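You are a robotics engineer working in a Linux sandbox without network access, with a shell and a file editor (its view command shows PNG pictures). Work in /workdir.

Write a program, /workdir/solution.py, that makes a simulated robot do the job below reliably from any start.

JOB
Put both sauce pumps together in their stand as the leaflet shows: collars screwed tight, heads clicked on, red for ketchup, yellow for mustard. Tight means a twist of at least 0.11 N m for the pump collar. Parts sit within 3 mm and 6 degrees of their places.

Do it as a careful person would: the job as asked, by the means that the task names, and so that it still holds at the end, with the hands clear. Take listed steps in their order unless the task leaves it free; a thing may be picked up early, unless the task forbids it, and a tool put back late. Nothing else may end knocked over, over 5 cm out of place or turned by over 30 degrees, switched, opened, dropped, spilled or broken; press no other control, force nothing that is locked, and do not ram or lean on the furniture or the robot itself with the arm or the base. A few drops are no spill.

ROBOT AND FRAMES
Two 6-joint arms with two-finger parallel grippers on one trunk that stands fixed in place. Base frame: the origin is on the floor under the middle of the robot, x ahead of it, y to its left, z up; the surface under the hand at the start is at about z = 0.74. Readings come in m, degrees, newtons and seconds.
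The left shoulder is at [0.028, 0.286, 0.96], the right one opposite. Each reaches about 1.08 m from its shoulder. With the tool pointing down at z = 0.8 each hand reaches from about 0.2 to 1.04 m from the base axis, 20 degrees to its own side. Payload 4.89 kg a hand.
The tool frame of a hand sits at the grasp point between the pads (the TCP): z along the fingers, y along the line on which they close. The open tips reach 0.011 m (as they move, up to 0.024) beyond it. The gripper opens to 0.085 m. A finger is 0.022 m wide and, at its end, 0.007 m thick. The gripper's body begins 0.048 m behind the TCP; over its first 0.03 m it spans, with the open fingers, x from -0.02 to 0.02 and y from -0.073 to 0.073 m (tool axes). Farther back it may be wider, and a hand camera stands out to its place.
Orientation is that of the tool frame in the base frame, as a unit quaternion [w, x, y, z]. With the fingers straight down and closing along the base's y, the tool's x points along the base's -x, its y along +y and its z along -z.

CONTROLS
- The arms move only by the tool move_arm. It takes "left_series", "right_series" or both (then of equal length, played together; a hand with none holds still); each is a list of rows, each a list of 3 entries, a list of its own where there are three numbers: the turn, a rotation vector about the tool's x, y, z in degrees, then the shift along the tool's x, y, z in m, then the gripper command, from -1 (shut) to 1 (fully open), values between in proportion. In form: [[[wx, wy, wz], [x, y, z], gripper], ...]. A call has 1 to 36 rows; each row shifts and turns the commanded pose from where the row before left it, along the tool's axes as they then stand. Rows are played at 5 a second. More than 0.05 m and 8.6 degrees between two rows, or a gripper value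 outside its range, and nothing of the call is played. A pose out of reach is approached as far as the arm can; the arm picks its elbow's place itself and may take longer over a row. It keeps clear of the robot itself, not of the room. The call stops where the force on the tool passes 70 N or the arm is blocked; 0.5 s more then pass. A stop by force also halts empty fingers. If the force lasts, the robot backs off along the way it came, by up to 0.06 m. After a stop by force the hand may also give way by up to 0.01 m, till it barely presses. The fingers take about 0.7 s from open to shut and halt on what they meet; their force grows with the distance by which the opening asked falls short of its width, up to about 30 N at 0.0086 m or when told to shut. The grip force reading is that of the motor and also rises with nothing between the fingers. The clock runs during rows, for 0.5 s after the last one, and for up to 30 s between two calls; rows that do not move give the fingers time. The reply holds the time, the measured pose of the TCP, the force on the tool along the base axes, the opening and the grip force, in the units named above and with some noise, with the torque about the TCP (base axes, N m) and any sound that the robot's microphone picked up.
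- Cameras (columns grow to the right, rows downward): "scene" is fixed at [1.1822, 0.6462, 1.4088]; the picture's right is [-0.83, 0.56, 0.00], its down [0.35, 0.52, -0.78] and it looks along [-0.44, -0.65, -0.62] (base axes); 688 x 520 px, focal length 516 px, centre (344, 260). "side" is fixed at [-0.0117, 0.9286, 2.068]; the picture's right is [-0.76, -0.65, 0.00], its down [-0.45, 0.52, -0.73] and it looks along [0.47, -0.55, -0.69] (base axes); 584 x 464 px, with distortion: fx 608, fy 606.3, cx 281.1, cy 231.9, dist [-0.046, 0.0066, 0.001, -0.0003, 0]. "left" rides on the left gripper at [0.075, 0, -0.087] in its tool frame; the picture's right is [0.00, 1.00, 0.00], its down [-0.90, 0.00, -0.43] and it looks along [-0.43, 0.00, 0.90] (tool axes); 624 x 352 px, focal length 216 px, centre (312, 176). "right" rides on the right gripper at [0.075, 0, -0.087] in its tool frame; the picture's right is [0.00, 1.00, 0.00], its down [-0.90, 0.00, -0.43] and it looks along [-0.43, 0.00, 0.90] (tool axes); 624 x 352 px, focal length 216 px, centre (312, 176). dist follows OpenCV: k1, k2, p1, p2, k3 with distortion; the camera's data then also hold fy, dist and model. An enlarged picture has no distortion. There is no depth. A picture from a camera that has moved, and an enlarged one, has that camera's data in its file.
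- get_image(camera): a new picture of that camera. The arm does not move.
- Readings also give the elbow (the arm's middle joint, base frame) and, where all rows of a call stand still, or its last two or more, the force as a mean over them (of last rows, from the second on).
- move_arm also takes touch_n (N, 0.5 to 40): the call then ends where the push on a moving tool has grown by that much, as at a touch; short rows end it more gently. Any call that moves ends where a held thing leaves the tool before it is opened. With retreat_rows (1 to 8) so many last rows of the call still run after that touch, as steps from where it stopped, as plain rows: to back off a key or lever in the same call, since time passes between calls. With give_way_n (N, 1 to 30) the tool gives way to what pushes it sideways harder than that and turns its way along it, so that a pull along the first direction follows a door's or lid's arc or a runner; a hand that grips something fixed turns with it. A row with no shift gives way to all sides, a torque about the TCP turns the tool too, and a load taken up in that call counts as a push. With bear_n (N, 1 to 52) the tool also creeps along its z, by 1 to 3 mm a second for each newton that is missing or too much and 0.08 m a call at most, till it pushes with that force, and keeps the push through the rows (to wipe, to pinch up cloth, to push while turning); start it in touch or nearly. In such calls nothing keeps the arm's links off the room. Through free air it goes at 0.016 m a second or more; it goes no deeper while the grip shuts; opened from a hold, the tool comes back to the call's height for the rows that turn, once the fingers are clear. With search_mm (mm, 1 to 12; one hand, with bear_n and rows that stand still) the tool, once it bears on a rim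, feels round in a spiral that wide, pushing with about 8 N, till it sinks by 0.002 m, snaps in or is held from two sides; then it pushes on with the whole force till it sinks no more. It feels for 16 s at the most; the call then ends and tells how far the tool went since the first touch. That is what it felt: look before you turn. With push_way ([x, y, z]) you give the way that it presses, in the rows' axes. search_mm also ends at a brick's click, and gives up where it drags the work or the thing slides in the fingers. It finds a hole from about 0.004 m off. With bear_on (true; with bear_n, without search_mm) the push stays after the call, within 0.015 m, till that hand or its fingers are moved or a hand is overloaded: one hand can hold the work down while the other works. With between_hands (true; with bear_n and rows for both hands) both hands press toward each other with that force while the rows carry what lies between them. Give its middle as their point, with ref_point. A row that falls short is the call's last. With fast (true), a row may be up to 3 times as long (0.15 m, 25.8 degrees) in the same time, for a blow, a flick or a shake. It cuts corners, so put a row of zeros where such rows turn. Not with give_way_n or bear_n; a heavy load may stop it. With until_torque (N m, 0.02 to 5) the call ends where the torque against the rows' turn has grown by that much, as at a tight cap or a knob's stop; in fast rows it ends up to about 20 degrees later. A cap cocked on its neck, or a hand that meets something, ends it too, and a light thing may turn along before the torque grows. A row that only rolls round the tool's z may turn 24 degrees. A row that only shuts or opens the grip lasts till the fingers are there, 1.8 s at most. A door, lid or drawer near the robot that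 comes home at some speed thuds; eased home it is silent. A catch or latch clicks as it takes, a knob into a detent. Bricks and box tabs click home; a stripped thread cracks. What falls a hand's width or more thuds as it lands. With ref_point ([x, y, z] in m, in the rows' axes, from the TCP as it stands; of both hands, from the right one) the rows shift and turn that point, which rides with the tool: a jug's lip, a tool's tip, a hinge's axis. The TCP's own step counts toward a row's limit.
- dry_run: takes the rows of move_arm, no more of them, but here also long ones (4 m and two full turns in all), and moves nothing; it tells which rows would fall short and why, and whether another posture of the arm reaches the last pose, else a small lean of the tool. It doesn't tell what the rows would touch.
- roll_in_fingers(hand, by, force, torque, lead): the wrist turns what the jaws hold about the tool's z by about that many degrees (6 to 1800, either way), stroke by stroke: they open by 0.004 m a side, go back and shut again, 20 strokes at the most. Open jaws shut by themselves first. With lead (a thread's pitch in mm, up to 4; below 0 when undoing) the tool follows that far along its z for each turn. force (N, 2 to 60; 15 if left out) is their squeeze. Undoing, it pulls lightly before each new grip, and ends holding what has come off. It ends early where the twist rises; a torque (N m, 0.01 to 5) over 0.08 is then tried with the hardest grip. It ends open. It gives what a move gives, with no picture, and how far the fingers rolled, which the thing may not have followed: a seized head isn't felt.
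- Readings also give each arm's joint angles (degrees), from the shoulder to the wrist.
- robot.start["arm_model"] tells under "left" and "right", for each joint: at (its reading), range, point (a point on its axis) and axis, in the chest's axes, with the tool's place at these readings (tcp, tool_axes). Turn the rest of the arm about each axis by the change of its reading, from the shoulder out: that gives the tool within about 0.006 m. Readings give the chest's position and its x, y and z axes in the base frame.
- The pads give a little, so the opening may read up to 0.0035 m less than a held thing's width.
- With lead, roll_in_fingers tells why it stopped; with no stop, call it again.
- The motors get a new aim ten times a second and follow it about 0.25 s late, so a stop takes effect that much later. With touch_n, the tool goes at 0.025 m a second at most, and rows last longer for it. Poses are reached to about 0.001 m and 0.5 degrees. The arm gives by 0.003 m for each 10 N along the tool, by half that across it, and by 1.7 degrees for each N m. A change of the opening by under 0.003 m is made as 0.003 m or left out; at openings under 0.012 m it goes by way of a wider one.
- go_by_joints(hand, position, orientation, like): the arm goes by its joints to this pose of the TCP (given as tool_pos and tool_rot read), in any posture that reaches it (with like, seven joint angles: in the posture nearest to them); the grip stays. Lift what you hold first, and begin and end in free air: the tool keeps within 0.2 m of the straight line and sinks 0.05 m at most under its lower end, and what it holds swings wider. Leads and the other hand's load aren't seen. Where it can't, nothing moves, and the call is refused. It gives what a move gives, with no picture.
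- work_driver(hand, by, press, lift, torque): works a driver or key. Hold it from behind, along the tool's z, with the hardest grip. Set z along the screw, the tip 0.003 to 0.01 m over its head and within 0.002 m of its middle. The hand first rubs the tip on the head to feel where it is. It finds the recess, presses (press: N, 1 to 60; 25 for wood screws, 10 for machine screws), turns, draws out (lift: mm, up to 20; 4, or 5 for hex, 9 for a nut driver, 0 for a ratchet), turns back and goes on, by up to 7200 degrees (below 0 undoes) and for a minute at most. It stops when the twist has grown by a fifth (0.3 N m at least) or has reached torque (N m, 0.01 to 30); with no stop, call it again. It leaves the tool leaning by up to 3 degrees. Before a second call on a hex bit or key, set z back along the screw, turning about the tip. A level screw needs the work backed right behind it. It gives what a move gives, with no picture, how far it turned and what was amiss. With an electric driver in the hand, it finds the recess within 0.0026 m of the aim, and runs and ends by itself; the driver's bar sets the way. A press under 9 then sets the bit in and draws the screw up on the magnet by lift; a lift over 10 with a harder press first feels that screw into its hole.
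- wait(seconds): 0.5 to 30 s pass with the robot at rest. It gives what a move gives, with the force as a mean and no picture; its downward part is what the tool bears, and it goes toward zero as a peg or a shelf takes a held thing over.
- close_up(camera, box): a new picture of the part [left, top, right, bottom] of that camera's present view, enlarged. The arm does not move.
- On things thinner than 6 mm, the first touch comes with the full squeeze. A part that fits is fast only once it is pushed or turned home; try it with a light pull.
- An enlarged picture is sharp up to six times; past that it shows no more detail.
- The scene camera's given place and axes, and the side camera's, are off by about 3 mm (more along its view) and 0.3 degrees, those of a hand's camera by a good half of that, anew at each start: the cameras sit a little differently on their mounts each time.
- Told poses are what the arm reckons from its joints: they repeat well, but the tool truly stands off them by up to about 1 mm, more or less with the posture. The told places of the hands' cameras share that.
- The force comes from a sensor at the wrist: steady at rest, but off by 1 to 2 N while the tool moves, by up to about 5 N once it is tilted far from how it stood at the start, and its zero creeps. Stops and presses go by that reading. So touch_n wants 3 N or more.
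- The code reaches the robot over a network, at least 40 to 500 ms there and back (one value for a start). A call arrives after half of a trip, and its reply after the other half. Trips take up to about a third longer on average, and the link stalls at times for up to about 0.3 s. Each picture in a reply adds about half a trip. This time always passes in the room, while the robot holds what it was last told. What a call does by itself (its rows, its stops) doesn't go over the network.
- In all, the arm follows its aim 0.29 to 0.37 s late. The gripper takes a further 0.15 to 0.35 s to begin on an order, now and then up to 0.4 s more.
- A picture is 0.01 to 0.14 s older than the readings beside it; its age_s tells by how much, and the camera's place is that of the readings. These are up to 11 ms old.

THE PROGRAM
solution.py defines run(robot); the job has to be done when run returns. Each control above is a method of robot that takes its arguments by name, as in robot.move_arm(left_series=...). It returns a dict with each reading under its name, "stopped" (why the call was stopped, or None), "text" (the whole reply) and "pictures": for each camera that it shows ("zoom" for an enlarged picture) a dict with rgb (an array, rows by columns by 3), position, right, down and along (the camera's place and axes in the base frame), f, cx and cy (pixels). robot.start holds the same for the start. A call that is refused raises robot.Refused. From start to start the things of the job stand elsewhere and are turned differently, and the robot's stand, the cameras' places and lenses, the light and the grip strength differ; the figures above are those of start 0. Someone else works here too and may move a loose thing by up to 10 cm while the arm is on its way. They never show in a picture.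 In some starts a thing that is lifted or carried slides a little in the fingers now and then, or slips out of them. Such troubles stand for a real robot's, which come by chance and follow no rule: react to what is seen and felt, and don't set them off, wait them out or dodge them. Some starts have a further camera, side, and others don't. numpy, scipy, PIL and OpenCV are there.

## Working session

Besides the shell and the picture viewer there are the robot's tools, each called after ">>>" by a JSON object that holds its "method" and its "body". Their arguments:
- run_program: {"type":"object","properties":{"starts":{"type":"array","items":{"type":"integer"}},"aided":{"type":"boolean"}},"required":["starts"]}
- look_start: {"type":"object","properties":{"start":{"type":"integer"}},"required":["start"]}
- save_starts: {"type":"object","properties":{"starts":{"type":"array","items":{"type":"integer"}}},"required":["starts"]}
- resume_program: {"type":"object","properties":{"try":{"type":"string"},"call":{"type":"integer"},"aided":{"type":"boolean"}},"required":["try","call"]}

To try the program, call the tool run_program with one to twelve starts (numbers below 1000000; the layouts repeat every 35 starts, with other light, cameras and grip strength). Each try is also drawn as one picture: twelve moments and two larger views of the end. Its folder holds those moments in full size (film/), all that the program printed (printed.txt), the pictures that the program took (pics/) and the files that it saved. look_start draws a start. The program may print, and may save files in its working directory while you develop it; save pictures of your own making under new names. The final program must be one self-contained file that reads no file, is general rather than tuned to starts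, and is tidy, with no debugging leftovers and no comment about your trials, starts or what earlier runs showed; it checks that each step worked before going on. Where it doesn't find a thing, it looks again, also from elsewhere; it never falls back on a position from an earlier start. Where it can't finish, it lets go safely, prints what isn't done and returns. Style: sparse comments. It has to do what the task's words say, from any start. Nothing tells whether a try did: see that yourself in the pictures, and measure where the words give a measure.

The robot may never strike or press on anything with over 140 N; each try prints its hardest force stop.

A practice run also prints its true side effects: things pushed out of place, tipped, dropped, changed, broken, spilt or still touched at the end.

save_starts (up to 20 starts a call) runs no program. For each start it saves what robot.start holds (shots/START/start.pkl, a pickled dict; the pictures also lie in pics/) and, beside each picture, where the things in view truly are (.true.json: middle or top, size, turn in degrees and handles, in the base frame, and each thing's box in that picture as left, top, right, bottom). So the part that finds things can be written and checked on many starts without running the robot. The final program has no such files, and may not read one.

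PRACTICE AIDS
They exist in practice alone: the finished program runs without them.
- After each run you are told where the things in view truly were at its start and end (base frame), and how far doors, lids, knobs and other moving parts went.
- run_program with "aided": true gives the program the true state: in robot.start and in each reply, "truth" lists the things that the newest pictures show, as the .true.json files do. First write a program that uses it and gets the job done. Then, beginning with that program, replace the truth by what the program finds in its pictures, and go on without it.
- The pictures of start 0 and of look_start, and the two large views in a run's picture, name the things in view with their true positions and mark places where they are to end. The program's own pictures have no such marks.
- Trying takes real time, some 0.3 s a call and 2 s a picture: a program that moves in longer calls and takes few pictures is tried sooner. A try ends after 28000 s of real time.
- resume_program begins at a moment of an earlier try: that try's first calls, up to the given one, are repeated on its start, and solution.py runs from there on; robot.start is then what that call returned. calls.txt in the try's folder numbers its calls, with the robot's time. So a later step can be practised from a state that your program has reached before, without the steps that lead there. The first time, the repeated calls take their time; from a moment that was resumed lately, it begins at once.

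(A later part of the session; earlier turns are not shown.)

```bash
cd /workdir; cat src/a_head.py src/b_arm.py src/c_shapes.py
```

```text
"""Assembles two sauce pumps in their stand, using the hand cameras and the wrist force sensors."""
from collections import namedtuple
from contextlib import contextmanager, suppress
from functools import lru_cache
from itertools import cycle, product

import cv2
import numpy as np
from scipy.spatial.transform import Rotation

MM = 0.001
TABLE = 0.74
OPEN = 0.085
EX, EY, UP = np.eye(3)
SIDE = {'left': 1, 'right': -1}
OTHER = {'left': 'right', 'right': 'left'}


class Trouble(Exception):
    """A step did not work."""


class Missing(Trouble):
    """A thing is not where it was thought to be."""


# ---------------------------------------------------------------- poses

def unit(v):
    v = np.asarray(v, float)
    return v / np.maximum(np.linalg.norm(v, axis=-1, keepdims=True), 1e-12)


def dot(a, b):
    return np.sum(a * b, axis=-1)


def heading(degrees):
    a = np.radians(degrees)
    return np.stack([np.cos(a), np.sin(a), np.zeros_like(a)], -1)


def bearing(v):
    return np.degrees(np.arctan2(v[..., 1], v[..., 0]))


def wrap(degrees, period=360):
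    return (degrees + period / 2) % period - period / 2


def angle(a, b):
    return np.degrees(np.arccos(np.clip(dot(unit(a), unit(b)), -1, 1)))


def pose(position=(0, 0, 0), turn=(0, 0, 0)):
    """A 4x4 pose from a position and a rotation vector in degrees."""
    T = np.eye(4)
    T[:3, :3] = Rotation.from_rotvec(turn, degrees=True).as_matrix()
    T[:3, 3] = position
    return T


def frame(position, z, x):
    """The pose whose z axis is z and whose x axis comes nearest to x."""
    position, z, x = np.broadcast_arrays(position, unit(z), x)
    x = unit(x - z * dot(z, x)[..., None])
    T = np.zeros(z.shape[:-1] + (4, 4))
    T[..., :3, :], T[..., 3, 3] = np.stack([x, np.cross(z, x), z, position], -1), 1
    return T


def spin(degrees):
    return frame(np.zeros(3), UP, heading(np.asarray(degrees, float)))


def inverse(T):
    return np.linalg.inv(T)


def apply(T, points):
    return points @ np.swapaxes(T[..., :3, :3], -1, -2) + T[..., None, :3, 3]


def at(T, x=0.0, y=0.0, z=0.0):
    return T[..., :3, :] @ np.array([x, y, z, 1.0])


def shifted(T, shift):
    T = T.copy()
    T[..., :3, 3] += shift
    return T


def turned(T, point, turn):
    """T turned about a point by a rotation vector, both in the base frame."""
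    return pose(point, turn) @ shifted(T, -np.asarray(point))


def turn_between(A, B):
    return Rotation.from_matrix(A[:3, :3].T @ B[:3, :3]).as_rotvec(degrees=True)


def close(A, B, shift, turn):
    return np.linalg.norm(A[:3, 3] - B[:3, 3]) < shift and np.linalg.norm(turn_between(A, B)) < turn


def line(A, B, step=0.04, turn=8.0):
    """Poses on the straight way from A to B, without A."""
    shift, rotvec = B[:3, 3] - A[:3, 3], turn_between(A, B)
    n = int(max(1, np.ceil(np.linalg.norm(shift) / step), np.ceil(np.linalg.norm(rotvec) / turn)))
    return [shifted(A @ pose(turn=rotvec * k / n), shift * k / n) for k in range(1, n + 1)]


# ---------------------------------------------------------------- the arms

UPPER_ARM, FOREARM, ARM_OFFSET, WRIST, HAND = 0.425, 0.3922, 0.1337, 0.1, 0.242
JOINT_LOW = np.array([-120, -60, 14, -55, 12, -170])
JOINT_HIGH = np.array([120, 100, 150, 262, 168, 170])
# How far the hand can swing before it meets the forearm, by the angle of the first wrist joint.
SWING_LIMIT = (-55, 0, 35, 110, 150, 180, 215, 262), (62, 112, 142, 144, 146, 136, 146, 135)


def shoulder(hand):
    return np.array([0.06, 0.42 * SIDE[hand], 0.96])


def joints_for(hand, T):
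    """Joint angles for tool poses, and by how many degrees they stay within the safe range."""
    side, x, z = SIDE[hand], T[..., :3, 0], T[..., :3, 2]
    wrist = T[..., :3, 3] - HAND * z - shoulder(hand)
    radius = np.hypot(wrist[..., 0], wrist[..., 1])
    pan = bearing(wrist) + side * np.degrees(np.arcsin(np.minimum(ARM_OFFSET / radius, 1)))
    out, across = heading(pan), heading(pan + 90)
    link = unit(np.cross(z, across))
    far, high = dot(wrist - WRIST * link, out), (wrist - WRIST * link)[..., 2]
    bend = (far ** 2 + high ** 2 - UPPER_ARM ** 2 - FOREARM ** 2) / (2 * UPPER_ARM * FOREARM)
    elbow = np.arccos(np.clip(bend, -1, 1))
    lift = np.arctan2(far, high) - np.arctan2(FOREARM * np.sin(elbow), UPPER_ARM + FOREARM * np.cos(elbow))
    pitch = np.arctan2(link[..., 2], dot(link, out))
    swing = np.pi / 2 + side * np.arcsin(np.clip(dot(z, across), -1, 1))
    roll = side * np.arctan2(dot(np.cross(link, x), z), -dot(link, x))
    q = np.degrees(np.stack([-side * np.radians(pan), lift, elbow, lift + elbow + pitch, swing, roll], -1))
    off_forearm = np.interp(q[..., 3], *SWING_LIMIT) - q[..., 4]
    return q, np.minimum(np.minimum(q - JOINT_LOW, JOINT_HIGH - q).min(-1), off_forearm)


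def arm_at(hand, q):
    """Tool poses for joint angles, and the corners of the arm from the shoulder to the gripper."""
    side = SIDE[hand]
    out, across = heading(-side * q[..., 0]), heading(90 - side * q[..., 0])
    _, lift, elbow, wrist, swing, roll = np.moveaxis(np.radians(q)[..., None], -2, 0)
    pitch, swing, roll = wrist - lift - elbow, side * (swing - np.pi / 2), side * roll
    first = shoulder(hand) + UPPER_ARM * (np.sin(lift) * out + np.cos(lift) * UP)
    second = first + FOREARM * (np.sin(lift + elbow) * out + np.cos(lift + elbow) * UP)
    third = second - side * ARM_OFFSET * across
    link = np.cos(pitch) * out + np.sin(pitch) * UP
    z = np.cos(swing) * np.cross(across, link) + np.sin(swing) * across
    x = -np.cos(roll) * link + np.sin(roll) * np.cross(z, link)
    fourth = third + WRIST * link
    T = np.zeros(q.shape[:-1] + (4, 4))
    T[..., :3, :] = np.stack([x, np.cross(z, x), z, fourth + HAND * z], -1)
    T[..., 3, 3] = 1
    corners = [shoulder(hand) + 0 * z, first, second, third, fourth, fourth + 0.1 * z]
    return T, np.stack(corners, -2)


def fingertip(gap):
    """How far the fingers reach beyond the TCP at this opening."""
    return -0.0329 + np.sqrt(0.0572 ** 2 - (gap / 2 - 0.0054) ** 2)


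# ---------------------------------------------------------------- shapes (given in mm)

class Tube:
    def __init__(self, inner, outer, z0, z1, T=np.eye(4)):
        self.inner, self.outer, self.half = inner * MM, outer * MM, (z1 - z0) * MM / 2
        self.T = T @ pose((0, 0, (z0 + z1) * MM / 2))
        self.reach = np.hypot(self.outer, self.half)

    def distance(self, p):
        r = np.hypot(p[..., 0], p[..., 1])
        a = np.maximum(r - self.outer, self.inner - r) if self.inner else r - self.outer
        b = np.abs(p[..., 2]) - self.half
        return np.hypot(np.maximum(a, 0), np.maximum(b, 0)) + np.minimum(np.maximum(a, b), 0)

    def blocks(self, p, way, slack):
        ends = (np.array([[-1], [1]]) * (self.half - slack) - p[:, 2]) / (way[:, 2] + 1e-12)
        t0, t1 = np.maximum(ends.min(0), 0), np.minimum(ends.max(0), 1)
        nearest = -dot(p[:, :2], way[:, :2]) / (dot(way[:, :2], way[:, :2]) + 1e-12)
        t = np.stack([t0, t1, np.clip(nearest, t0, t1)])
        r = np.hypot(p[:, 0] + t * way[:, 0], p[:, 1] + t * way[:, 1])
        hollow = self.inner + slack if self.inner else 0
        return (t0 < t1) & (r.min(0) < self.outer - slack) & (r.max(0) > hollow)

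    def skin(self, step):
        heights = np.linspace(-self.half, self.half, int(np.ceil(2 * self.half / step)) + 1)
        return apply(self.T, np.vstack([around(self.outer, z, int(6 * self.outer / step) + 6) for z in heights]))


class Ball:
    def __init__(self, radius):
        self.reach = radius

    def distance(self, p):
        return np.linalg.norm(p, axis=-1) - self.reach


class Box:
    def __init__(self, x, y, z, T=np.eye(4)):
        low, high = np.sort(np.array([x, y, z]) * MM).T
        self.half = (high - low) / 2
        self.T = T @ pose((low + high) / 2)
        self.reach = np.linalg.norm(self.half)

    def distance(self, p):
        q = np.abs(p) - self.half
        return np.linalg.norm(np.maximum(q, 0), axis=-1) + np.minimum(q.max(-1), 0)

    def blocks(self, p, way, slack):
        ends = (np.array([-1, 1])[:, None, None] * (self.half - slack) - p) / (way + 1e-12)
        return np.maximum(ends.min(0).max(1), 0) < np.minimum(ends.max(0).min(1), 1)

    def skin(self, step):
        axes = [np.linspace(-h, h, int(np.ceil(2 * h / step)) + 1) for h in self.half]
        p = np.stack(np.meshgrid(*axes), -1).reshape(-1, 3)
        return apply(self.T, p[self.distance(p) > -1e-9])


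# An edge sample is a row: point, tangent, radius, weight. With a radius it stands for the outline of a
# round body about that point, which depends on where the camera is.

def edges(points, tangents, radius=0.0, weight=1.0):
    out = np.zeros((len(points), 8))
    out[:, :3], out[:, 3:6], out[:, 6], out[:, 7] = points * MM, unit(tangents), radius * MM, weight
    return out


def outline(points, tangents, radius, weight=1.0):
    return np.vstack([edges(points, tangents, radius * side, weight) for side in (1, -1)])


def circle(r, z, weight=1.0, x=0.0, y=0.0):
    n = int(np.clip(2.5 * r, 20, 64))
    a = np.arange(n) * 360 / n
    return edges(r * heading(a) + (x, y, z), heading(a + 90), 0, weight * r * 2.5 / n)


def stroke(a, b, radius=0.0, weight=1.0, step=2.5):
    a, b = np.array(a, float), np.array(b, float)
    n = max(2, int(np.linalg.norm(b - a) / step))
    points = a + (b - a) * (np.arange(n)[:, None] + 0.5) / n
    if np.any(radius):
        return outline(points, b - a, np.linspace(*np.broadcast_to(radius, 2), n), weight)
    return edges(points, b - a, 0, weight)


def wall(radius, z0, z1, weight=1.0):
    return stroke((0, 0, z0), (0, 0, z1), radius, weight)


def polygon(corners, weight=1.0, step=2.5):
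    return np.vstack([stroke(a, b, 0, weight, step) for a, b in zip(corners, np.roll(corners, 1, 0))])


def rectangle(x, y, z, weight=1.0, step=8.0):
    return polygon(np.array([(x, y, z), (-x, y, z), (-x, -y, z), (x, -y, z)]), weight, step)


def hexagon(z):
    return 22.5 * heading(30 + 60 * np.arange(6)) + (0, 0, z)


def coil():
    turns = np.linspace(0, 8, 153)
    points = 9.15 * heading(360 * turns) + np.outer(np.interp(turns, (0, 0.9, 7.1, 8), (0.8, 2, 48, 49.2)), UP)
    return outline(points, np.gradient(points, axis=0), 0.85, 0.5)


def sphere(r):
    k = np.arange(24)
    z = (k + 0.5) / 24
    return outline(np.tile((0.0, 0.0, r), (24, 1)), np.sqrt(1 - z * z)[:, None] * heading(137.5 * k) + np.outer(z, UP), r)


class Shape:
    """Solids, edges, and patches of surface: (the looks that a patch may have, the share expected, its points)."""

    def __init__(self, solids, lines, height, *patches):
        self.solids, self.edges, self.height = solids, np.vstack(lines), height * MM
        self.patches = [(looks.split(), share, np.vstack(points) * MM) for looks, share, *points in patches]


def around(r, z, n=8, x=0):
    return r * heading(np.arange(n) * 360 / n) + (x, 0, z)


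def board(side):
    rings = [(-20.5, -69.5, 11.5, 14.7, 16), (-20.5, 0.5, 12, 15.3, 23), (-20.5, 75.5, 16, 19.3, 26), (-95.5, -74.5, 4.5, 8, 15)]
    solids = [Tube(inner, outer, 8, top, pose((x * MM, side * y * MM, 0))) for x, y, inner, outer, top in rings]
    rims = [circle(r, top, 1, x, side * y) for x, y, inner, outer, top in rings for r in (inner, outer)]
    return Shape([Box((-139.5, 139.5), (-121.5, 121.5), (0, 8)), *solids], [rectangle(139.5, 121.5, 8, 2), *rims], 8,
                 ('blue green', 0.5, around(100, 8, 12)))


def leaflet():
    page = frame((0, 0, 0), (-np.sqrt(3), 0, 1), -EY)
    lines = [((-w, h, 0), (w, h, 0)) for w, h in ((211, 1), (201, 9), (201, 97))]
    lines += [((x, 9, 0), (x, 97, 0)) for x in (-211, -201, -101.5, 49.5, 201, 211)]
    lines = [stroke(*apply(page, np.array(ends)), step=8) for ends in lines]
    lines.append(polygon(apply(page, np.array([(59.5, 12, 0), (193.5, 12, 0), (193.5, 80, 0), (59.5, 80, 0)])), 2, 8))
    lines += [polygon(apply(page, around(26, 0, 12, x) + 46 * EY), 1, 7) for x in (93.5, 158.5)]
    spots = [(colour, 0.4, apply(page, around(4, 0, 4, x) + 46 * EY)) for colour, x in (('red', 93.5), ('yellow', 158.5))]
    return Shape([Box((-215, 215), (0, 310), (-100, 0), page)], lines, 0, *spots)


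SPOUT = frame((0, 0, 14.5 * MM), EX, UP)
WELLS = {'red': -60, 'yellow': 60}
SHAPES = {
    'jar': Shape([Tube(40.5, 44, 0, 85), Tube(0, 44, 0, 3)],
                 [circle(44, 85), circle(40.5, 85), circle(44, 1, 0.5), circle(40.5, 3, 0.3), wall(44, 2, 84, 0.7)], 85),
    'cover': Shape([Tube(37, 40, 0, 6), Tube(14.8, 46, 6, 10), Tube(14.8, 21.5, 10, 22)],
                   [circle(45.85, 10), circle(45.9, 6.4, 0.5), circle(21.4, 22), circle(21.5, 10.4, 0.7),
                    circle(16.5, 22), wall(21.45, 11, 21, 0.5), circle(39.7, 0, 0.5), circle(37, 0, 0.3), circle(15, 6)], 22),
    'barrel': Shape([Tube(0, 14.3, 0, 85), Tube(11, 14.3, 94, 106),
                     *(Box((-19.5, 19.5), (-11.25, 11.25), (85, 94), spin(way)) for way in (0, 60, 120))],
                    [circle(14, 106), circle(12.25, 106), circle(14.3, 1, 0.7), circle(14.3, 24, 0.3), wall(14.3, 2, 84, 0.8),
                     wall(14.5, 95, 105, 0.5), polygon(hexagon(94)), polygon(hexagon(85), 0.7),
                     *(stroke(a, b, 0, 0.7) for a, b in zip(hexagon(85), hexagon(94)))], 106),
    'ball': Shape([Tube(0, 7, 2, 14)], [sphere(8), circle(5.8, 11, 2)], 16, ('glitter', 1, around(5, 8), around(2, 8, 3))),
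    'spring': Shape([Tube(8.4, 10, 0, 50)], [coil()], 50, ('glitter', 1, *(around(7, z, 4) for z in range(1, 50, 6)))),
    'plunger': Shape([Tube(0, 10.5, 0, 14), Tube(0, 5, 14, 78)],
                     [circle(10.5, 14), circle(10.5, 1), wall(10.5, 2, 13), wall(5, 15, 76), circle(5, 77), circle(4, 78)], 78,
                     ('dark', 0.4, around(10.5, 7), around(8, 14))),
    'collar': Shape([Tube(15, 19.5, 0, 12), Tube(5.7, 19.5, 12, 17)],
                    [circle(19.6, 17), circle(19.7, 11.8), circle(19.6, 0), wall(19.8, 1, 16), circle(7.2, 17),
                     circle(15.2, 0), circle(7.2, 12), circle(5.8, 13.5)], 17,
                    ('dark', 0.4, around(13, 17), around(19.5, 8), around(17.3, 0))),
    'head': Shape([Tube(0, 15, 0, 14), Tube(0, 16.9, 14, 22), Tube(0, 4.25, 15, 44, SPOUT)],
                  [outline(around(15.4, 20.5, 40), heading(np.arange(40) * 9 + 90), 1.5),
                   circle(15, 0), circle(6, 0, 2), wall(15, 1, 10), wall((15, 16.9), 10, 20),
                   stroke((17, 0, 14.5), (34, 0, 14.5), 4.25, 1.5), stroke((35, 0, 14), (43, 0, 8.5), 4.25, 1.5)], 22,
                  ('red yellow', 0.5, around(10, 22), around(15, 6), around(10, 0), [(x, 0, 18.7) for x in (22, 27, 32)])),
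    'stand': Shape([Box((-122, 122), (-64, 64), (0, 8)),
                    *(Tube(inner, 49.4, 8, top, pose((x * MM, 0, 0))) for x in WELLS.values() for inner, top in ((0, 42), (45.3, 47.7), (47.3, 50)))],
                   [rectangle(121.4, 63.3, 7.7, 1.5), *(stroke((x, 0, 15), (x, 0, 43), 49.5) for x in WELLS.values()),
                    *(circle(r, z, 1, x) for x in WELLS.values() for r, z in ((45.3, 47.7), (47.3, 50), (48.9, 50), (49.5, 44.3), (49.5, 14.1)))], 50,
                   *((colour, 0.1, around(49.9, 26, 24, x), around(49.9, 33, 24, x)) for colour, x in WELLS.items())),
    'left board': board(1), 'right board': board(-1), 'leaflet': leaflet(),
}


def gripper_boxes(gap):
    tip, half = fingertip(gap) / MM, gap / MM / 2
    boxes = []
    for s in (1, -1):
        boxes += [Box((-11, 11), (s * half, s * (half + 7.5)), (tip - 38, tip - 2)),
                  Box((-9, 9), (s * half, s * (half + 7.5)), (tip - 2, tip)),
                  Box((-7, 7), (s * (half + 7.5), s * (half + 13)), (tip - 40, tip - 6)),
                  Box((-14, 14), (s * half, s * (half + 32)), (tip - 56, tip - 38))]
    wide = max(half + 33, 66)
    return boxes + [Box((-20, 20), (-wide, wide), (-100, tip - 56)), Box((-38, 38), (-38, 38), (-145, -98)),
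                    Box((-56, -20), (-18, 18), (-127, -82)), Box((20, 101), (-22, 22), (-125, -84))]


def finger_boxes(gap):
    """What the hand's own camera sees of the gripper."""
    boxes, tip, half = gripper_boxes(gap), fingertip(gap) / MM, gap / MM / 2
    links = [Box((-20, 20), (s * min(half - 1, 12), s * max(half + 33, 66)), (-100, tip - 56)) for s in (1, -1)]
    return boxes[:8] + links + [Box((-20, 20), (-20, 20), (-100, -70))]


class Thing:
    def __init__(self, kind, T, colour=None, shape=None):
        self.kind, self.T, self.colour = kind, T, colour
        self.shape = shape or SHAPES[kind]
        self.score = 0.0

    @property
    def axis(self):
        return self.T[:3, 2]

    @property
    def middle(self):
        return at(self.T, z=self.shape.height / 2)

    @property
    def level(self):
        return abs(self.axis[2]) > 0.999

    def solids(self):
        return [(self.T @ s.T, s) for s in self.shape.solids]

    def flipped(self):
        return Thing(self.kind, self.T @ pose(UP * self.shape.height, EX * 180))


def pads(gap):
    """The outline of the finger pads as the hand's own camera sees it."""
    tip, lines = fingertip(gap) / MM, []
    for side in (1, -1):
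        inner, outer = side * gap / MM / 2, side * (gap / MM / 2 + 6.4)
        lines += [stroke((9.9, inner, tip - 0.9), (9.9, outer, tip - 0.9), weight=2, step=0.7),
                  stroke((7, inner, tip), (-7, inner, tip), step=1),
                  stroke((-11, inner, tip - 4), (-11, inner, tip - 30), step=1),
                  stroke((11, outer, tip - 4), (11, outer, tip - 12), step=1)]
    return Shape([], lines, 0)
```

```bash
cd /workdir; grep -n -B8 -A6 "stopped on its way" runs/036_start10/log.txt | cut -c1-220; echo ------; grep -n -B10 -A8 "does not sit right" runs/036_start17/log.txt | cut -c1-220
```

```text
32-    #19 part jar s0.58 seen 1.07 moved [ 0.1  0.1 -0.1] 0.2d tilt 0.2 TRUE err [-0.1  1.1  0.5] tilt 0
33-  seated: off [ 0.1 -0.   0. ] tilt 0.2 yaw -79.7
34-  === cover red
35-   call 88 cpu 48
36-    grasp left cover at [ 861.4  283.6  759.3] tilt 0 lean 0/0 low 11.5 open 59
37-    #20 inspect cover s0.63 seen 0.63 judged 0.51 moved [ 0.3 -0.2 -1.3] 0.2d tilt 0.4 TRUE err [ 1.7  1.4 -1.1] tilt 0
38-  shut 41.3 for 43.0
39-    [96 t198.7] left at [ 807.5  183.1  909.8] F [ 0.3  0.   0.2] gap 11.2 {} stopped in row 6 (left hand): the held thing left the tool; the comman ['heard: thud']
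40:  TROUBLE [96 t198.7] Missing: the left arm was stopped on its way
41-  TROUBLE [97 t203.0] Missing: the cover has slipped out
42-  #21 survey left b 0.39; right  0.54; stand 0.37; leafle 0.39; cover 0.51; head 0.68; head 0.33 t16; barrel 0.51; barrel 0.31; collar 0.39; plunge 0.40; spring 0.30; spring 0.27; ball 0.32; ball 0.31; collar 0.32; ja
43-  #22 survey left b 0.39; right  0.54; stand 0.37; leafle 0.39; cover 0.51; head 0.68; head 0.33 t15; barrel 0.51; barrel 0.31; collar 0.39; plunge 0.40; spring 0.30; spring 0.27; ball 0.32; ball 0.31; collar 0.32; co
44-    grasp left cover at [ 851.3  256.7  759.2] tilt 0 lean 0/0 low 11.5 open 59
45-    #23 inspect cover s0.67 seen 0.62 judged 0.54 moved [-0.1  0.5 -1.3] 1.1d tilt 0.8 TRUE err [ 1.3  2.2 -1. ] tilt 0
46-  shut 42.0 for 43.0
------
117-   call 178 cpu 49
118-    grasp right spring at [ 721.1 -249.6  765.1] tilt 0 lean 0/0 low 31.0 open 36
119-    #59 inspect spring s0.39 seen 0.96 judged 0.39 moved [-0.2 -0.   0.3] 0.3d tilt 0.3 TRUE err [-0.2 -0.6  0.3] tilt 0
120-  shut 20.4 for 20.0
121-    #60 landmark barrel s0.54 seen 0.41 moved [-0.   0.1  0. ] 0.0d tilt 0.0 TRUE err [-0.5 -0.3  0. ] tilt 0
122-    #61 twin barrel s0.72 seen 0.37 moved [ 1.   1.2 -0.5] 0.0d tilt 0.0 TRUE err [ 0.6  0.9 -0.5] tilt 0
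123-    #62 part spring s0.47 seen 1.31 moved [-0.9 -0.1  0.8] 0.7d tilt 0.6 TRUE err [-0.2 -0.3  0.2] tilt 0
124-  lowered: short 0.5 of depth 28.6, drop 54.4
125-    #63 bore barrel s0.66 seen 0.46 moved [ 0.1  0.3  0. ] 0.0d tilt 0.0 TRUE err [-0.3 -0.   0. ] tilt 0
126-  bore spring 0.48
127:  TROUBLE [195 t432.6] Missing: the spring does not sit right
128-  #64 survey left b 0.43; right  0.46; stand 0.44; leafle 0.45; head 0.66; head 0.52; collar 0.38; collar 0.37; plunge 0.49; plunge 0.43; jar 0.54; cover 0.55; barrel 0.36; ball 0.45; spring 0.32; jar 0.63; cover 0.5
129-  #65 survey left b 0.43; right  0.46; stand 0.44; leafle 0.45; head 0.66; head 0.52; collar 0.38; collar 0.37; plunge 0.49; plunge 0.43; jar 0.54; cover 0.55; barrel 0.36; ball 0.45; spring 0.32; jar 0.63; cover 0.5
130-    #66 bore barrel s0.66 seen 0.46 moved [ 0.5  0.2  0. ] 0.0d tilt 0.0 TRUE err [ 0.  -0.1  0. ] tilt 0
131-  bore spring 0.59
132-  === plunger red
133-   call 248 cpu 65
134-    grasp left plunger at [ 715.6  138.4  785.7] tilt 0 lean 0/0 low 38.0 open 26
135-    #67 inspect plunger s0.69 seen 0.60 judged 0.55 moved [-0.6  0.1 -0. ] 0.1d tilt 0.1 TRUE err [ 1.   0.5 -1.3] tilt 0
```

```bash
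cd /workdir; cat src/d_see.py src/e_find.py
```

```text
# ---------------------------------------------------------------- seeing

MOUNT = frame((0.075, 0, -0.087), (-0.4314, 0, 0.9021), EY)


class View:
    """A hand camera's picture, with the camera's pose, the tool's pose and the picture's gradient tensor."""

    def __init__(self, picture, mount_error, gap):
        self.rgb = np.asarray(picture['rgb'], np.float32)
        camera = self.camera(picture)
        self.eye, self.axes, self.tool = at(camera, *mount_error), camera[:3, :3].T, camera @ inverse(MOUNT)
        self.hand = [(self.tool @ box.T, box) for box in finger_boxes(gap)]
        self.f, self.centre = picture['f'], np.array([picture['cx'], picture['cy']]) - 0.5
        self.size = np.array(self.rgb.shape[1::-1])
        smooth = cv2.GaussianBlur(self.rgb, (0, 0), 0.8)
        gx, gy = (cv2.Scharr(smooth, -1, dx, 1 - dx) / 32 for dx in (1, 0))
        self.tensor = np.dstack([(gx * gx).mean(2), (gx * gy).mean(2), (gy * gy).mean(2)])
        self.noise = 1.5 + 2.5 * np.sqrt(np.percentile(self.tensor[..., 0] + self.tensor[..., 2], 40))

    @staticmethod
    def camera(picture):
        return frame(picture['position'], picture['along'], np.array(picture['right']))

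    def project(self, points):
        local = (points - self.eye) @ self.axes.T
        depth = np.maximum(local[..., 2], 1e-6)
        return self.centre + self.f * local[..., :2] / depth[..., None], depth

    def shows(self, uv, margin=2):
        return np.all((uv > margin) & (uv < self.size - 1 - margin), -1)

    def hidden(self, points, solids, slack):
        return blocked(points, self.eye, solids, slack)


def blocked(points, eye, solids, slack):
    out = np.zeros(len(points), bool)
    if len(points):
        middle = points.mean(0)
        spread, way = np.linalg.norm(points - middle, axis=1).max(), eye - middle
        for T, solid in solids:
            off = T[:3, 3] - middle
            if np.linalg.norm(off - way * np.clip(off @ way / (way @ way), 0, 1)) < spread + solid.reach:
                out |= solid.blocks((points - T[:3, 3]) @ T[:3, :3], (eye - points) @ T[:3, :3], slack)
    return out


def sample(image, uv):
    uv = np.asarray(uv, np.float32)
    return cv2.remap(image, uv[..., 0], uv[..., 1], cv2.INTER_LINEAR, borderMode=cv2.BORDER_REPLICATE)


def contour(thing, view, others=(), stride=1):
    """The visible edge samples of a thing: points, pixels, picture normals, pixels per metre and weights."""
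    rows = thing.shape.edges[::stride]
    points, tangents, radius = apply(thing.T, rows[:, :3]), rows[:, 3:6] @ thing.T[:3, :3].T, rows[:, 6:7]
    ray = view.eye - points
    square = ray - tangents * dot(ray, tangents)[:, None]
    lean = np.abs(radius) / np.maximum(np.linalg.norm(square, axis=1, keepdims=True), 1e-9)
    points = points + radius * np.sqrt(np.maximum(1 - lean ** 2, 0)) * unit(np.cross(tangents, ray))
    points = points + np.abs(radius) * np.minimum(lean, 1) * unit(square)
    uv, depth = view.project(points)
    facing = np.linalg.norm(np.cross(tangents, unit(ray)), axis=1)
    keep = view.shows(uv) & (lean[:, 0] < 0.9) & (facing > 0.15)
    if thing.kind not in ('spring', 'ball'):
        keep[keep] = ~view.hidden(points[keep], thing.solids(), 0.0007)
    keep[keep] = ~view.hidden(points[keep], others, 0.0003)
    keep[keep] = ~view.hidden(points[keep], view.hand, -0.0008)
    points, uv, depth = points[keep], uv[keep], depth[keep]
    across = np.cross(points - view.eye, tangents[keep])
    across /= np.linalg.norm(across @ view.axes[:2].T, axis=1, keepdims=True) + 1e-12
    return points, uv, across @ view.axes[:2].T, across * (view.f / depth)[:, None], rows[keep, 7] * facing[keep]


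class Evidence:
    """The picture edges near a thing's outline in some views, as a function of a small move of the thing."""
    PEAKS = 5

    def __init__(self, thing, views, others, span, stride=1):
        self.middle = thing.middle
        parts = [self.gather(thing, view, others, span, stride) for view in views]
        parts = [p for p in parts if p] or [(np.zeros((1, 6)), *np.zeros((2, 1, self.PEAKS)), np.zeros(1))]
        self.slope, self.where, self.strength, self.weight = (np.concatenate(p).astype(np.float32) for p in zip(*parts))
        self.seen = self.weight.sum() * stride / thing.shape.edges[:, 7].sum()

    def gather(self, thing, view, others, span, stride):
        if not view.shows(view.project(self.middle)[0], -0.1 * view.f / np.linalg.norm(self.middle - view.eye)):
            return None
        points, uv, normal, gain, weight = contour(thing, view, others, stride)
        if len(points) < 3:
            return None
        n = int(span * np.linalg.norm(gain, axis=1).mean()) + 4
        steps = np.arange(-n, n + 1)
        t = sample(view.tensor, uv[:, None] + steps[:, None] * normal[:, None])
        nx, ny = normal.T[..., None]
        energy = np.maximum(t[..., 0] * nx * nx + 2 * t[..., 1] * nx * ny + t[..., 2] * ny * ny, 0)
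        aligned = (energy / (t[..., 0] + t[..., 2] + 1e-6)) ** 4
        size = np.sqrt(energy)
        a, b, c = size[:, :-2], size[:, 1:-1], size[:, 2:]
        nearby = cv2.dilate(size.astype(np.float32), np.ones((1, 7)))
        strength = (aligned * energy / (energy + view.noise ** 2 + 0.1 * nearby ** 2))[:, 1:-1] * ((b >= a) & (b > c))
        where = steps[1:-1] + np.clip(0.5 * (a - c) / (a - 2 * b + c - 1e-9), -0.5, 0.5)
        best = np.argsort(-strength, 1)[:, :self.PEAKS]
        slope = np.hstack([gain, np.cross(points - self.middle, gain) * np.pi / 180])
        return slope, np.take_along_axis(where, best, 1), np.take_along_axis(strength, best, 1), weight

    def tolerance(self, blur):
        return np.hypot(0.7, blur * np.linalg.norm(self.slope[:, :3], axis=1))[:, None]

    def scores(self, moves, blur):
        off = (self.where - (moves.astype(np.float32) @ self.slope.T)[..., None]) / self.tolerance(blur)
        return (self.strength * np.exp(-0.5 * off * off)).max(-1) @ self.weight / (self.weight.sum() + 1e-9)

    def climb(self, move, blur, centre, spread):
        """One reweighted least squares step, with a normal prior on the move."""
        tolerance = self.tolerance(blur)
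        pull = self.strength * np.exp(-0.5 * ((self.where - (self.slope @ move)[:, None]) / tolerance) ** 2)
        mass = (pull ** 2).sum(1) + 1e-9
        aim = (pull ** 2 * self.where).sum(1) / mass
        weight = 0.1 * self.weight * pull.max(1) / tolerance[:, 0] ** 2
        A = self.slope @ spread
        step = np.linalg.solve(A.T @ (A * weight[:, None]) + np.eye(A.shape[1]), A.T @ (weight * (aim - self.slope @ centre)))
        return centre + spread @ step


def freedom(shift, turn, axes=np.eye(3)):
    """How far a pose may be off, as a matrix: metres along and degrees about some axes."""
    out = np.zeros((6, 6))
    out[:3, :3], out[3:, 3:] = axes * np.asarray(shift), axes * np.asarray(turn)
    return out


def fit(thing, views, spread, others=(), tries=200, stride=1, rounds=3):
    """Moves the thing to where its edges agree best with the pictures, and scores it there."""
    rng = np.random.default_rng(0)
    size = np.linalg.norm(thing.shape.edges[:, :3] - (0, 0, thing.shape.height / 2), axis=1).mean()
    span = np.linalg.norm(spread[:3], axis=1).max() + 0.5 * size * np.radians(np.linalg.norm(spread[3:], axis=1).max())
    centre = np.zeros(6)
    for k in range(rounds):
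        seen = Evidence(thing, views, others, 2 * span, stride)
        blur = max(0.25 * span, 0.0001)
        starts = [np.zeros(6)]
        if tries and k == 0:
            moves = rng.normal(size=(tries, 6)) * rng.uniform(0.3, 1.2, (tries, 1)) @ spread.T
            starts += list(moves[np.argsort(-seen.scores(moves, blur))[:4]])
        for i, move in enumerate(starts):
            for b in np.geomspace(blur, 0.0001, 7):
                move = seen.climb(move, b, centre, spread)
            starts[i] = move
        move = starts[np.argmax(seen.scores(np.array(starts), 0.0002))]
        thing.T = shifted(turned(thing.T, seen.middle, move[3:]), move[:3])
        centre, span = centre - move, min(span, 0.002)
    thing.score, thing.seen = float(seen.scores(move[None], 0.0003)[0]), seen.seen
    return thing


def mount_error(picture, gap):
    """Where the camera sits off its told place, in its own axes, from the look of the open fingers."""
    view = View(picture, np.zeros(3), gap)
    view.hand = []
    fingers = Thing('pads', view.tool, shape=pads(gap))
    fit(fingers, [view], freedom((0.0015, 0.0015, 0.004), 0, view.axes.T), tries=1500)
    return view.axes @ (view.tool - fingers.T)[:3, 3], fingers.score


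# ---------------------------------------------------------------- finding things on the table

def rests(tilt, step=360, spins=(0,), first=0, last=360):
    """Orientations with the axis at a tilt, for all ways round."""
    return [spin(way) @ pose(turn=EY * tilt) @ spin(own) for way in range(first, last, step) for own in spins]


BOARD_TOP = TABLE + 0.008
RESTS = {
    'left board': [rests(0, 3)], 'right board': [rests(0, 3)], 'stand': [rests(0, 3, last=180), rests(0, 3, first=180)],
    'leaflet': [rests(0, 1, first=way, last=way + 90) for way in range(-45, 315, 90)],
    'jar': [rests(0), rests(9, 36), rests(90, 8, last=180), rests(90, 8, first=180)],
    'cover': [rests(0), rests(6, 45), rests(180)],
    'barrel': [rests(0, 15, last=60), rests(86, 5, (0, 30), last=180), rests(86, 5, (0, 30), first=180)],
    'ball': [rests(0)],
    'spring': [rests(0, 90), rests(90, 10, (0, 90, 180, 270), first=90, last=270)],
    'plunger': [rests(0), rests(95, 6), rests(86, 6)],
    'collar': [rests(0), rests(18, 45), rests(90, 12)],
    'head': [rests(0, 15), rests(22, 60, range(0, 360, 24)), rests(82, 12, (-74, 74)), rests(180, 15)],
}
FLOORS = ('left board', 'right board', 'stand')
FLAT = (*FLOORS, 'leaflet')


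def lowest(thing):
    rows = thing.shape.edges
    upward = (rows[:, 3:6] @ thing.T[:3, :3].T)[:, 2]
    return (apply(thing.T, rows[:, :3])[:, 2] - np.abs(rows[:, 6]) * np.sqrt(1 - np.minimum(upward ** 2, 1))).min()


def body(thing):
    return np.vstack([apply(thing.T, solid.skin(0.02)) for solid in thing.shape.solids])


def solids_of(things):
    return [solid for thing in things for solid in thing.solids()]


def distance(points, solids, limit=0.03):
    """Signed distance from points to the nearest solid; what is beyond the limit counts as the limit."""
    flat = points.reshape(-1, 3)
    out = np.full(len(flat), limit)
    low, high = flat.min(0), flat.max(0)
    for T, solid in solids:
        if np.linalg.norm(T[:3, 3] - np.clip(T[:3, 3], low, high)) < solid.reach + limit:
            local = (flat - T[:3, 3]) @ T[:3, :3]
            near = np.flatnonzero(np.einsum('ij,ij->i', local, local) < (solid.reach + limit) ** 2)
            out[near] = np.minimum(out[near], solid.distance(local[near]))
    return out.reshape(points.shape[:-1])


def looks(points, views, others):
    """Which part of some points on a surface shows red, yellow, blue, green or dark, or glitters as small steel does."""
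    found = [np.zeros((1, 4))]
    for view in views:
        uv = view.project(points)[0]
        uv = uv[None, view.shows(uv) & ~view.hidden(points, others, 0.001) & ~view.hidden(points, view.hand, -0.001)]
        if uv.size:
            energy = sample(view.tensor, uv)[0] @ (1, 0, 1)
            found.append(np.c_[cv2.cvtColor(sample(view.rgb, uv), cv2.COLOR_RGB2HSV)[0], energy / (energy + view.noise ** 2)])
    hue, saturation, value, busy = np.vstack(found).T
    vivid = saturation * value > 12 + 0.2 * value
    out = {name: np.mean(vivid & (np.abs(wrap(hue - middle)) < width))
           for name, middle, width in (('red', 357, 22), ('yellow', 48, 22), ('blue', 212, 28), ('green', 145, 32))}
    return {**out, 'dark': np.mean(~vivid & (value < 130)), 'glitter': (busy.mean() / 0.75) ** 2}


def judge(thing, views, others):
    """The edge score, lowered where the surface looks wrong or little of the thing was seen."""
    score = thing.score * thing.seen / (thing.seen + 0.15)
    for names, expected, points in thing.shape.patches:
        shiny = names == ['glitter']
        share = looks(apply(thing.T, points), views, others if shiny else others + thing.solids())
        thing.colour = max(names, key=share.get)
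        score *= np.clip(share[thing.colour] / expected, 0.25, 2 if shiny else 1)
    return score


def leeway(thing):
    """How far a roughly known pose of a resting thing may be off."""
    if thing.kind in FLAT:
        return freedom((0.003, 0.003, 0.0005), (0, 0, 2))
    return freedom((0.002, 0.002, 0.0007), (1, 1, 5)) if thing.level else freedom(0.002, 5)


def refit(thing, views, spread, others, slides, stride=1):
    """Long parts also match, less well, when slid or spun along themselves: tries those poses too."""
    steps = np.arange(-5, 6) if slides else np.zeros(1)
    if thing.kind == 'spring':
        moves = [(0.00185 * k, 90 * k) for k in steps] if slides else [(0, turn) for turn in range(0, 360, 45)]
    elif thing.kind in ('barrel', 'plunger'):
        moves = [(0.0025 * k, turn) for k in steps[::2] for turn in ((0, 20, 40) if thing.kind == 'barrel' else (0,))]
    else:
        return thing
    tries = [Thing(thing.kind, thing.T @ pose(UP * slide, UP * turn)) for slide, turn in [(0, 0)] + moves]
    thing.T = max(tries, key=lambda t: judge(fit(t, views, spread * 0.5, others, 0, stride, 1), views, others)).T
    return fit(thing, views, spread, others, 600)


class Search:
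    """Casts the picture edges of all views onto level planes, where edges that lie in a plane add up."""
    CELL, RISE, PAD = 0.002, 0.004, 130

    def __init__(self, views, low, high):
        self.views, self.low = views, np.array(low)
        self.cells = np.ceil((np.array(high) - low) / self.CELL).astype(int)
        self.rays = [self.edge_rays(view) for view in views]
        self.planes = {}
        above = {'rgb': np.zeros((400, 400, 3)), 'position': UP * 10, 'along': -UP, 'right': EX, 'f': 4000, 'cx': 200, 'cy': 200}
        self.above = View(above, np.zeros(3), 0.085)
        self.above.hand = []

    @staticmethod
    def edge_rays(view):
        xx, xy, yy = np.moveaxis(view.tensor, -1, 0)
        turn, energy = 0.5 * np.arctan2(2 * xy, xx - yy), np.hypot(2 * xy, xx - yy)
        normal = np.dstack([np.cos(turn), np.sin(turn)])
        uv = np.dstack(np.meshgrid(*map(np.arange, view.size))).astype(np.float32)
        strength = energy / (energy + view.noise ** 2 + 0.1 * cv2.dilate(energy, np.ones((7, 7))))
        keep = (energy >= sample(energy, uv + normal)) & (energy > sample(energy, uv - normal)) & (strength > 0.35)
        rays = np.c_[(uv[keep] - view.centre) / view.f, np.ones(keep.sum())] @ view.axes
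        across = np.cross(rays, np.c_[-normal[keep][:, 1], normal[keep][:, 0]] @ view.axes[:2])
        rays = rays / -np.minimum(rays[:, 2:], -0.2)
        weight = strength[keep] * np.exp(2j * np.arctan2(across[:, 1], across[:, 0])) / view.f
        keep = ~view.hidden(view.eye + rays * (view.eye[2] - TABLE), view.hand, -0.002)
        return rays[keep], weight[keep]

    def explain(self, thing):
        """Takes the edges of a known thing out of the search."""
        solids = thing.solids()[1 if thing.kind in FLOORS else 0:]
        for i, (view, (rays, weight)) in enumerate(zip(self.views, self.rays)):
            keep = ~view.hidden(view.eye + rays * (view.eye[2] - TABLE), solids, -0.0012)
            self.rays[i] = rays[keep], weight[keep]
        self.planes = {}

    def plane(self, level):
        if level not in self.planes:
            size = self.cells + 2 * self.PAD
            field, cover = np.zeros(size.prod(), complex), np.zeros(size, np.float32)
            for view, (rays, weight) in zip(self.views, self.rays):
                drop = view.eye[2] - TABLE - level * self.RISE
                cell = np.rint(((view.eye + rays * drop)[:, :2] - self.low) / self.CELL).astype(int) + self.PAD
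                keep = np.all((cell >= 0) & (cell < size), 1)
                np.add.at(field, cell[keep] @ (size[1], 1), weight[keep] * drop / self.CELL)
                corners = np.c_[(np.array([(0, 0), (1, 0), (1, 1), (0, 1)]) * view.size - view.centre) / view.f, np.ones(4)] @ view.axes
                corners = ((view.eye + corners * drop / -np.minimum(corners[:, 2:], -0.2))[:, :2] - self.low) / self.CELL
                cover += cv2.fillConvexPoly(np.zeros(size, np.uint8), np.int32(corners[:, ::-1] + self.PAD), 1)
            field = cv2.GaussianBlur(np.float32(np.dstack([field.real, field.imag]).reshape(*size, 2)), (0, 0), 0.75)
            field *= (2 / (cover + 0.7))[..., None]
            field *= 100 / np.maximum(np.hypot(field[..., 0], field[..., 1]), 1)[..., None]
            turns = np.arange(8) * np.pi / 4
            self.planes[level] = [np.int8(field[..., 0] * np.cos(a) + field[..., 1] * np.sin(a)) for a in turns]
        return self.planes[level]

    def match(self, thing):
        """The coarse score of a thing, as it is posed over the origin, for every cell."""
        points, _, _, across, weight = contour(thing, self.above)
        cells = np.rint(points[:, :2] / self.CELL).astype(int) + self.PAD
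        levels = np.rint((points[:, 2] - TABLE) / self.RISE).astype(int)
        turns = np.rint(bearing(across) / 22.5).astype(int) % 8
        total = np.zeros(self.cells, np.int16)
        picks = np.searchsorted(np.cumsum(weight), (np.arange(64) + 0.5) / 64 * weight.sum())
        for k in picks:
            (i, j), (n, m) = cells[k], self.cells
            total += self.plane(levels[k])[turns[k]][i:i + n, j:j + m]
        return total

    def guesses(self, kind, count, boards):
        """The most likely poses of a kind of thing, for each way in which it may rest."""
        grid = self.low + self.CELL * np.moveaxis(np.indices(self.cells), 0, -1)
        off_board = np.full(self.cells, 1.0)
        for board in boards:
            local = (grid - board.T[:2, 3]) @ board.T[:2, :2]
            off_board = np.minimum(off_board, (np.abs(local) - board.shape.solids[0].half[:2]).max(-1))
        out = []
        for family in RESTS[kind]:
            best, which, poses = np.zeros(self.cells, np.int16), np.zeros(self.cells, np.int16), []
            slack = 0.004 if Thing(kind, family[0]).level else 0.03
            floors = [(TABLE, True)] if kind in FLAT else [(TABLE, off_board > -slack), (BOARD_TOP, off_board < slack)]
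            for turn in family:
                thing = Thing(kind, turn)
                resting = shifted(turn, -thing.middle * (1, 1, 0) - UP * (0 if kind in FLAT else lowest(thing)))
                for floor, allowed in floors:
                    poses.append(shifted(resting, UP * floor))
                    total = self.match(Thing(kind, poses[-1])) * allowed
                    which[total > best] = len(poses) - 1
                    np.maximum(best, total, out=best)
            peaks = np.argwhere((best == cv2.dilate(best, np.ones((7, 7)))) & (best > 500))
            for i, j in peaks[np.argsort(-best[tuple(peaks.T)])[:count]]:
                out.append(Thing(kind, shifted(poses[which[i, j]], (*grid[i, j], 0))))
        return out

    def confirms(self, thing, others):
        """Whether a known thing is still at its place."""
        trial = fit(Thing(thing.kind, thing.T), self.views, leeway(thing), others, 100, 2, 2)
        there = judge(trial, self.views, others) > max(0.15, 0.65 * thing.score * (thing.kind not in FLAT))
        thing.T = trial.T if there else thing.T
        return there

    def find(self, kind, count, known, credible):
        """Up to so many things of a kind that keep out of the known ones and of each other."""
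        others, found = solids_of(known), []
        guesses = self.guesses(kind, count + (1 if kind in FLAT else 3), [t for t in known if t.kind in FLOORS])
        guesses.sort(key=lambda t: -judge(fit(t, self.views, leeway(t), others, 100, 2, 2), self.views, others))
        for thing in guesses[:count + 3]:
            thing.score = judge(refit(thing, self.views, leeway(thing), others, thing.axis[2] < 0.7, 2), self.views, others)
        self.tried = guesses[:count + 3]
        for thing in sorted(guesses[:count + 3], key=lambda t: -t.score):
            body = apply(thing.T, thing.shape.edges[:, :3])
            apart = all(np.linalg.norm(thing.middle - t.middle) > 0.016 for t in found)
            inside = np.mean(distance(body, others + solids_of(found)) < -0.002)
            if len(found) < count and thing.score > 0.15 and apart and inside < 0.1 and credible(thing):
                found.append(thing)
        for thing in found:
            self.explain(thing)
        return found
```

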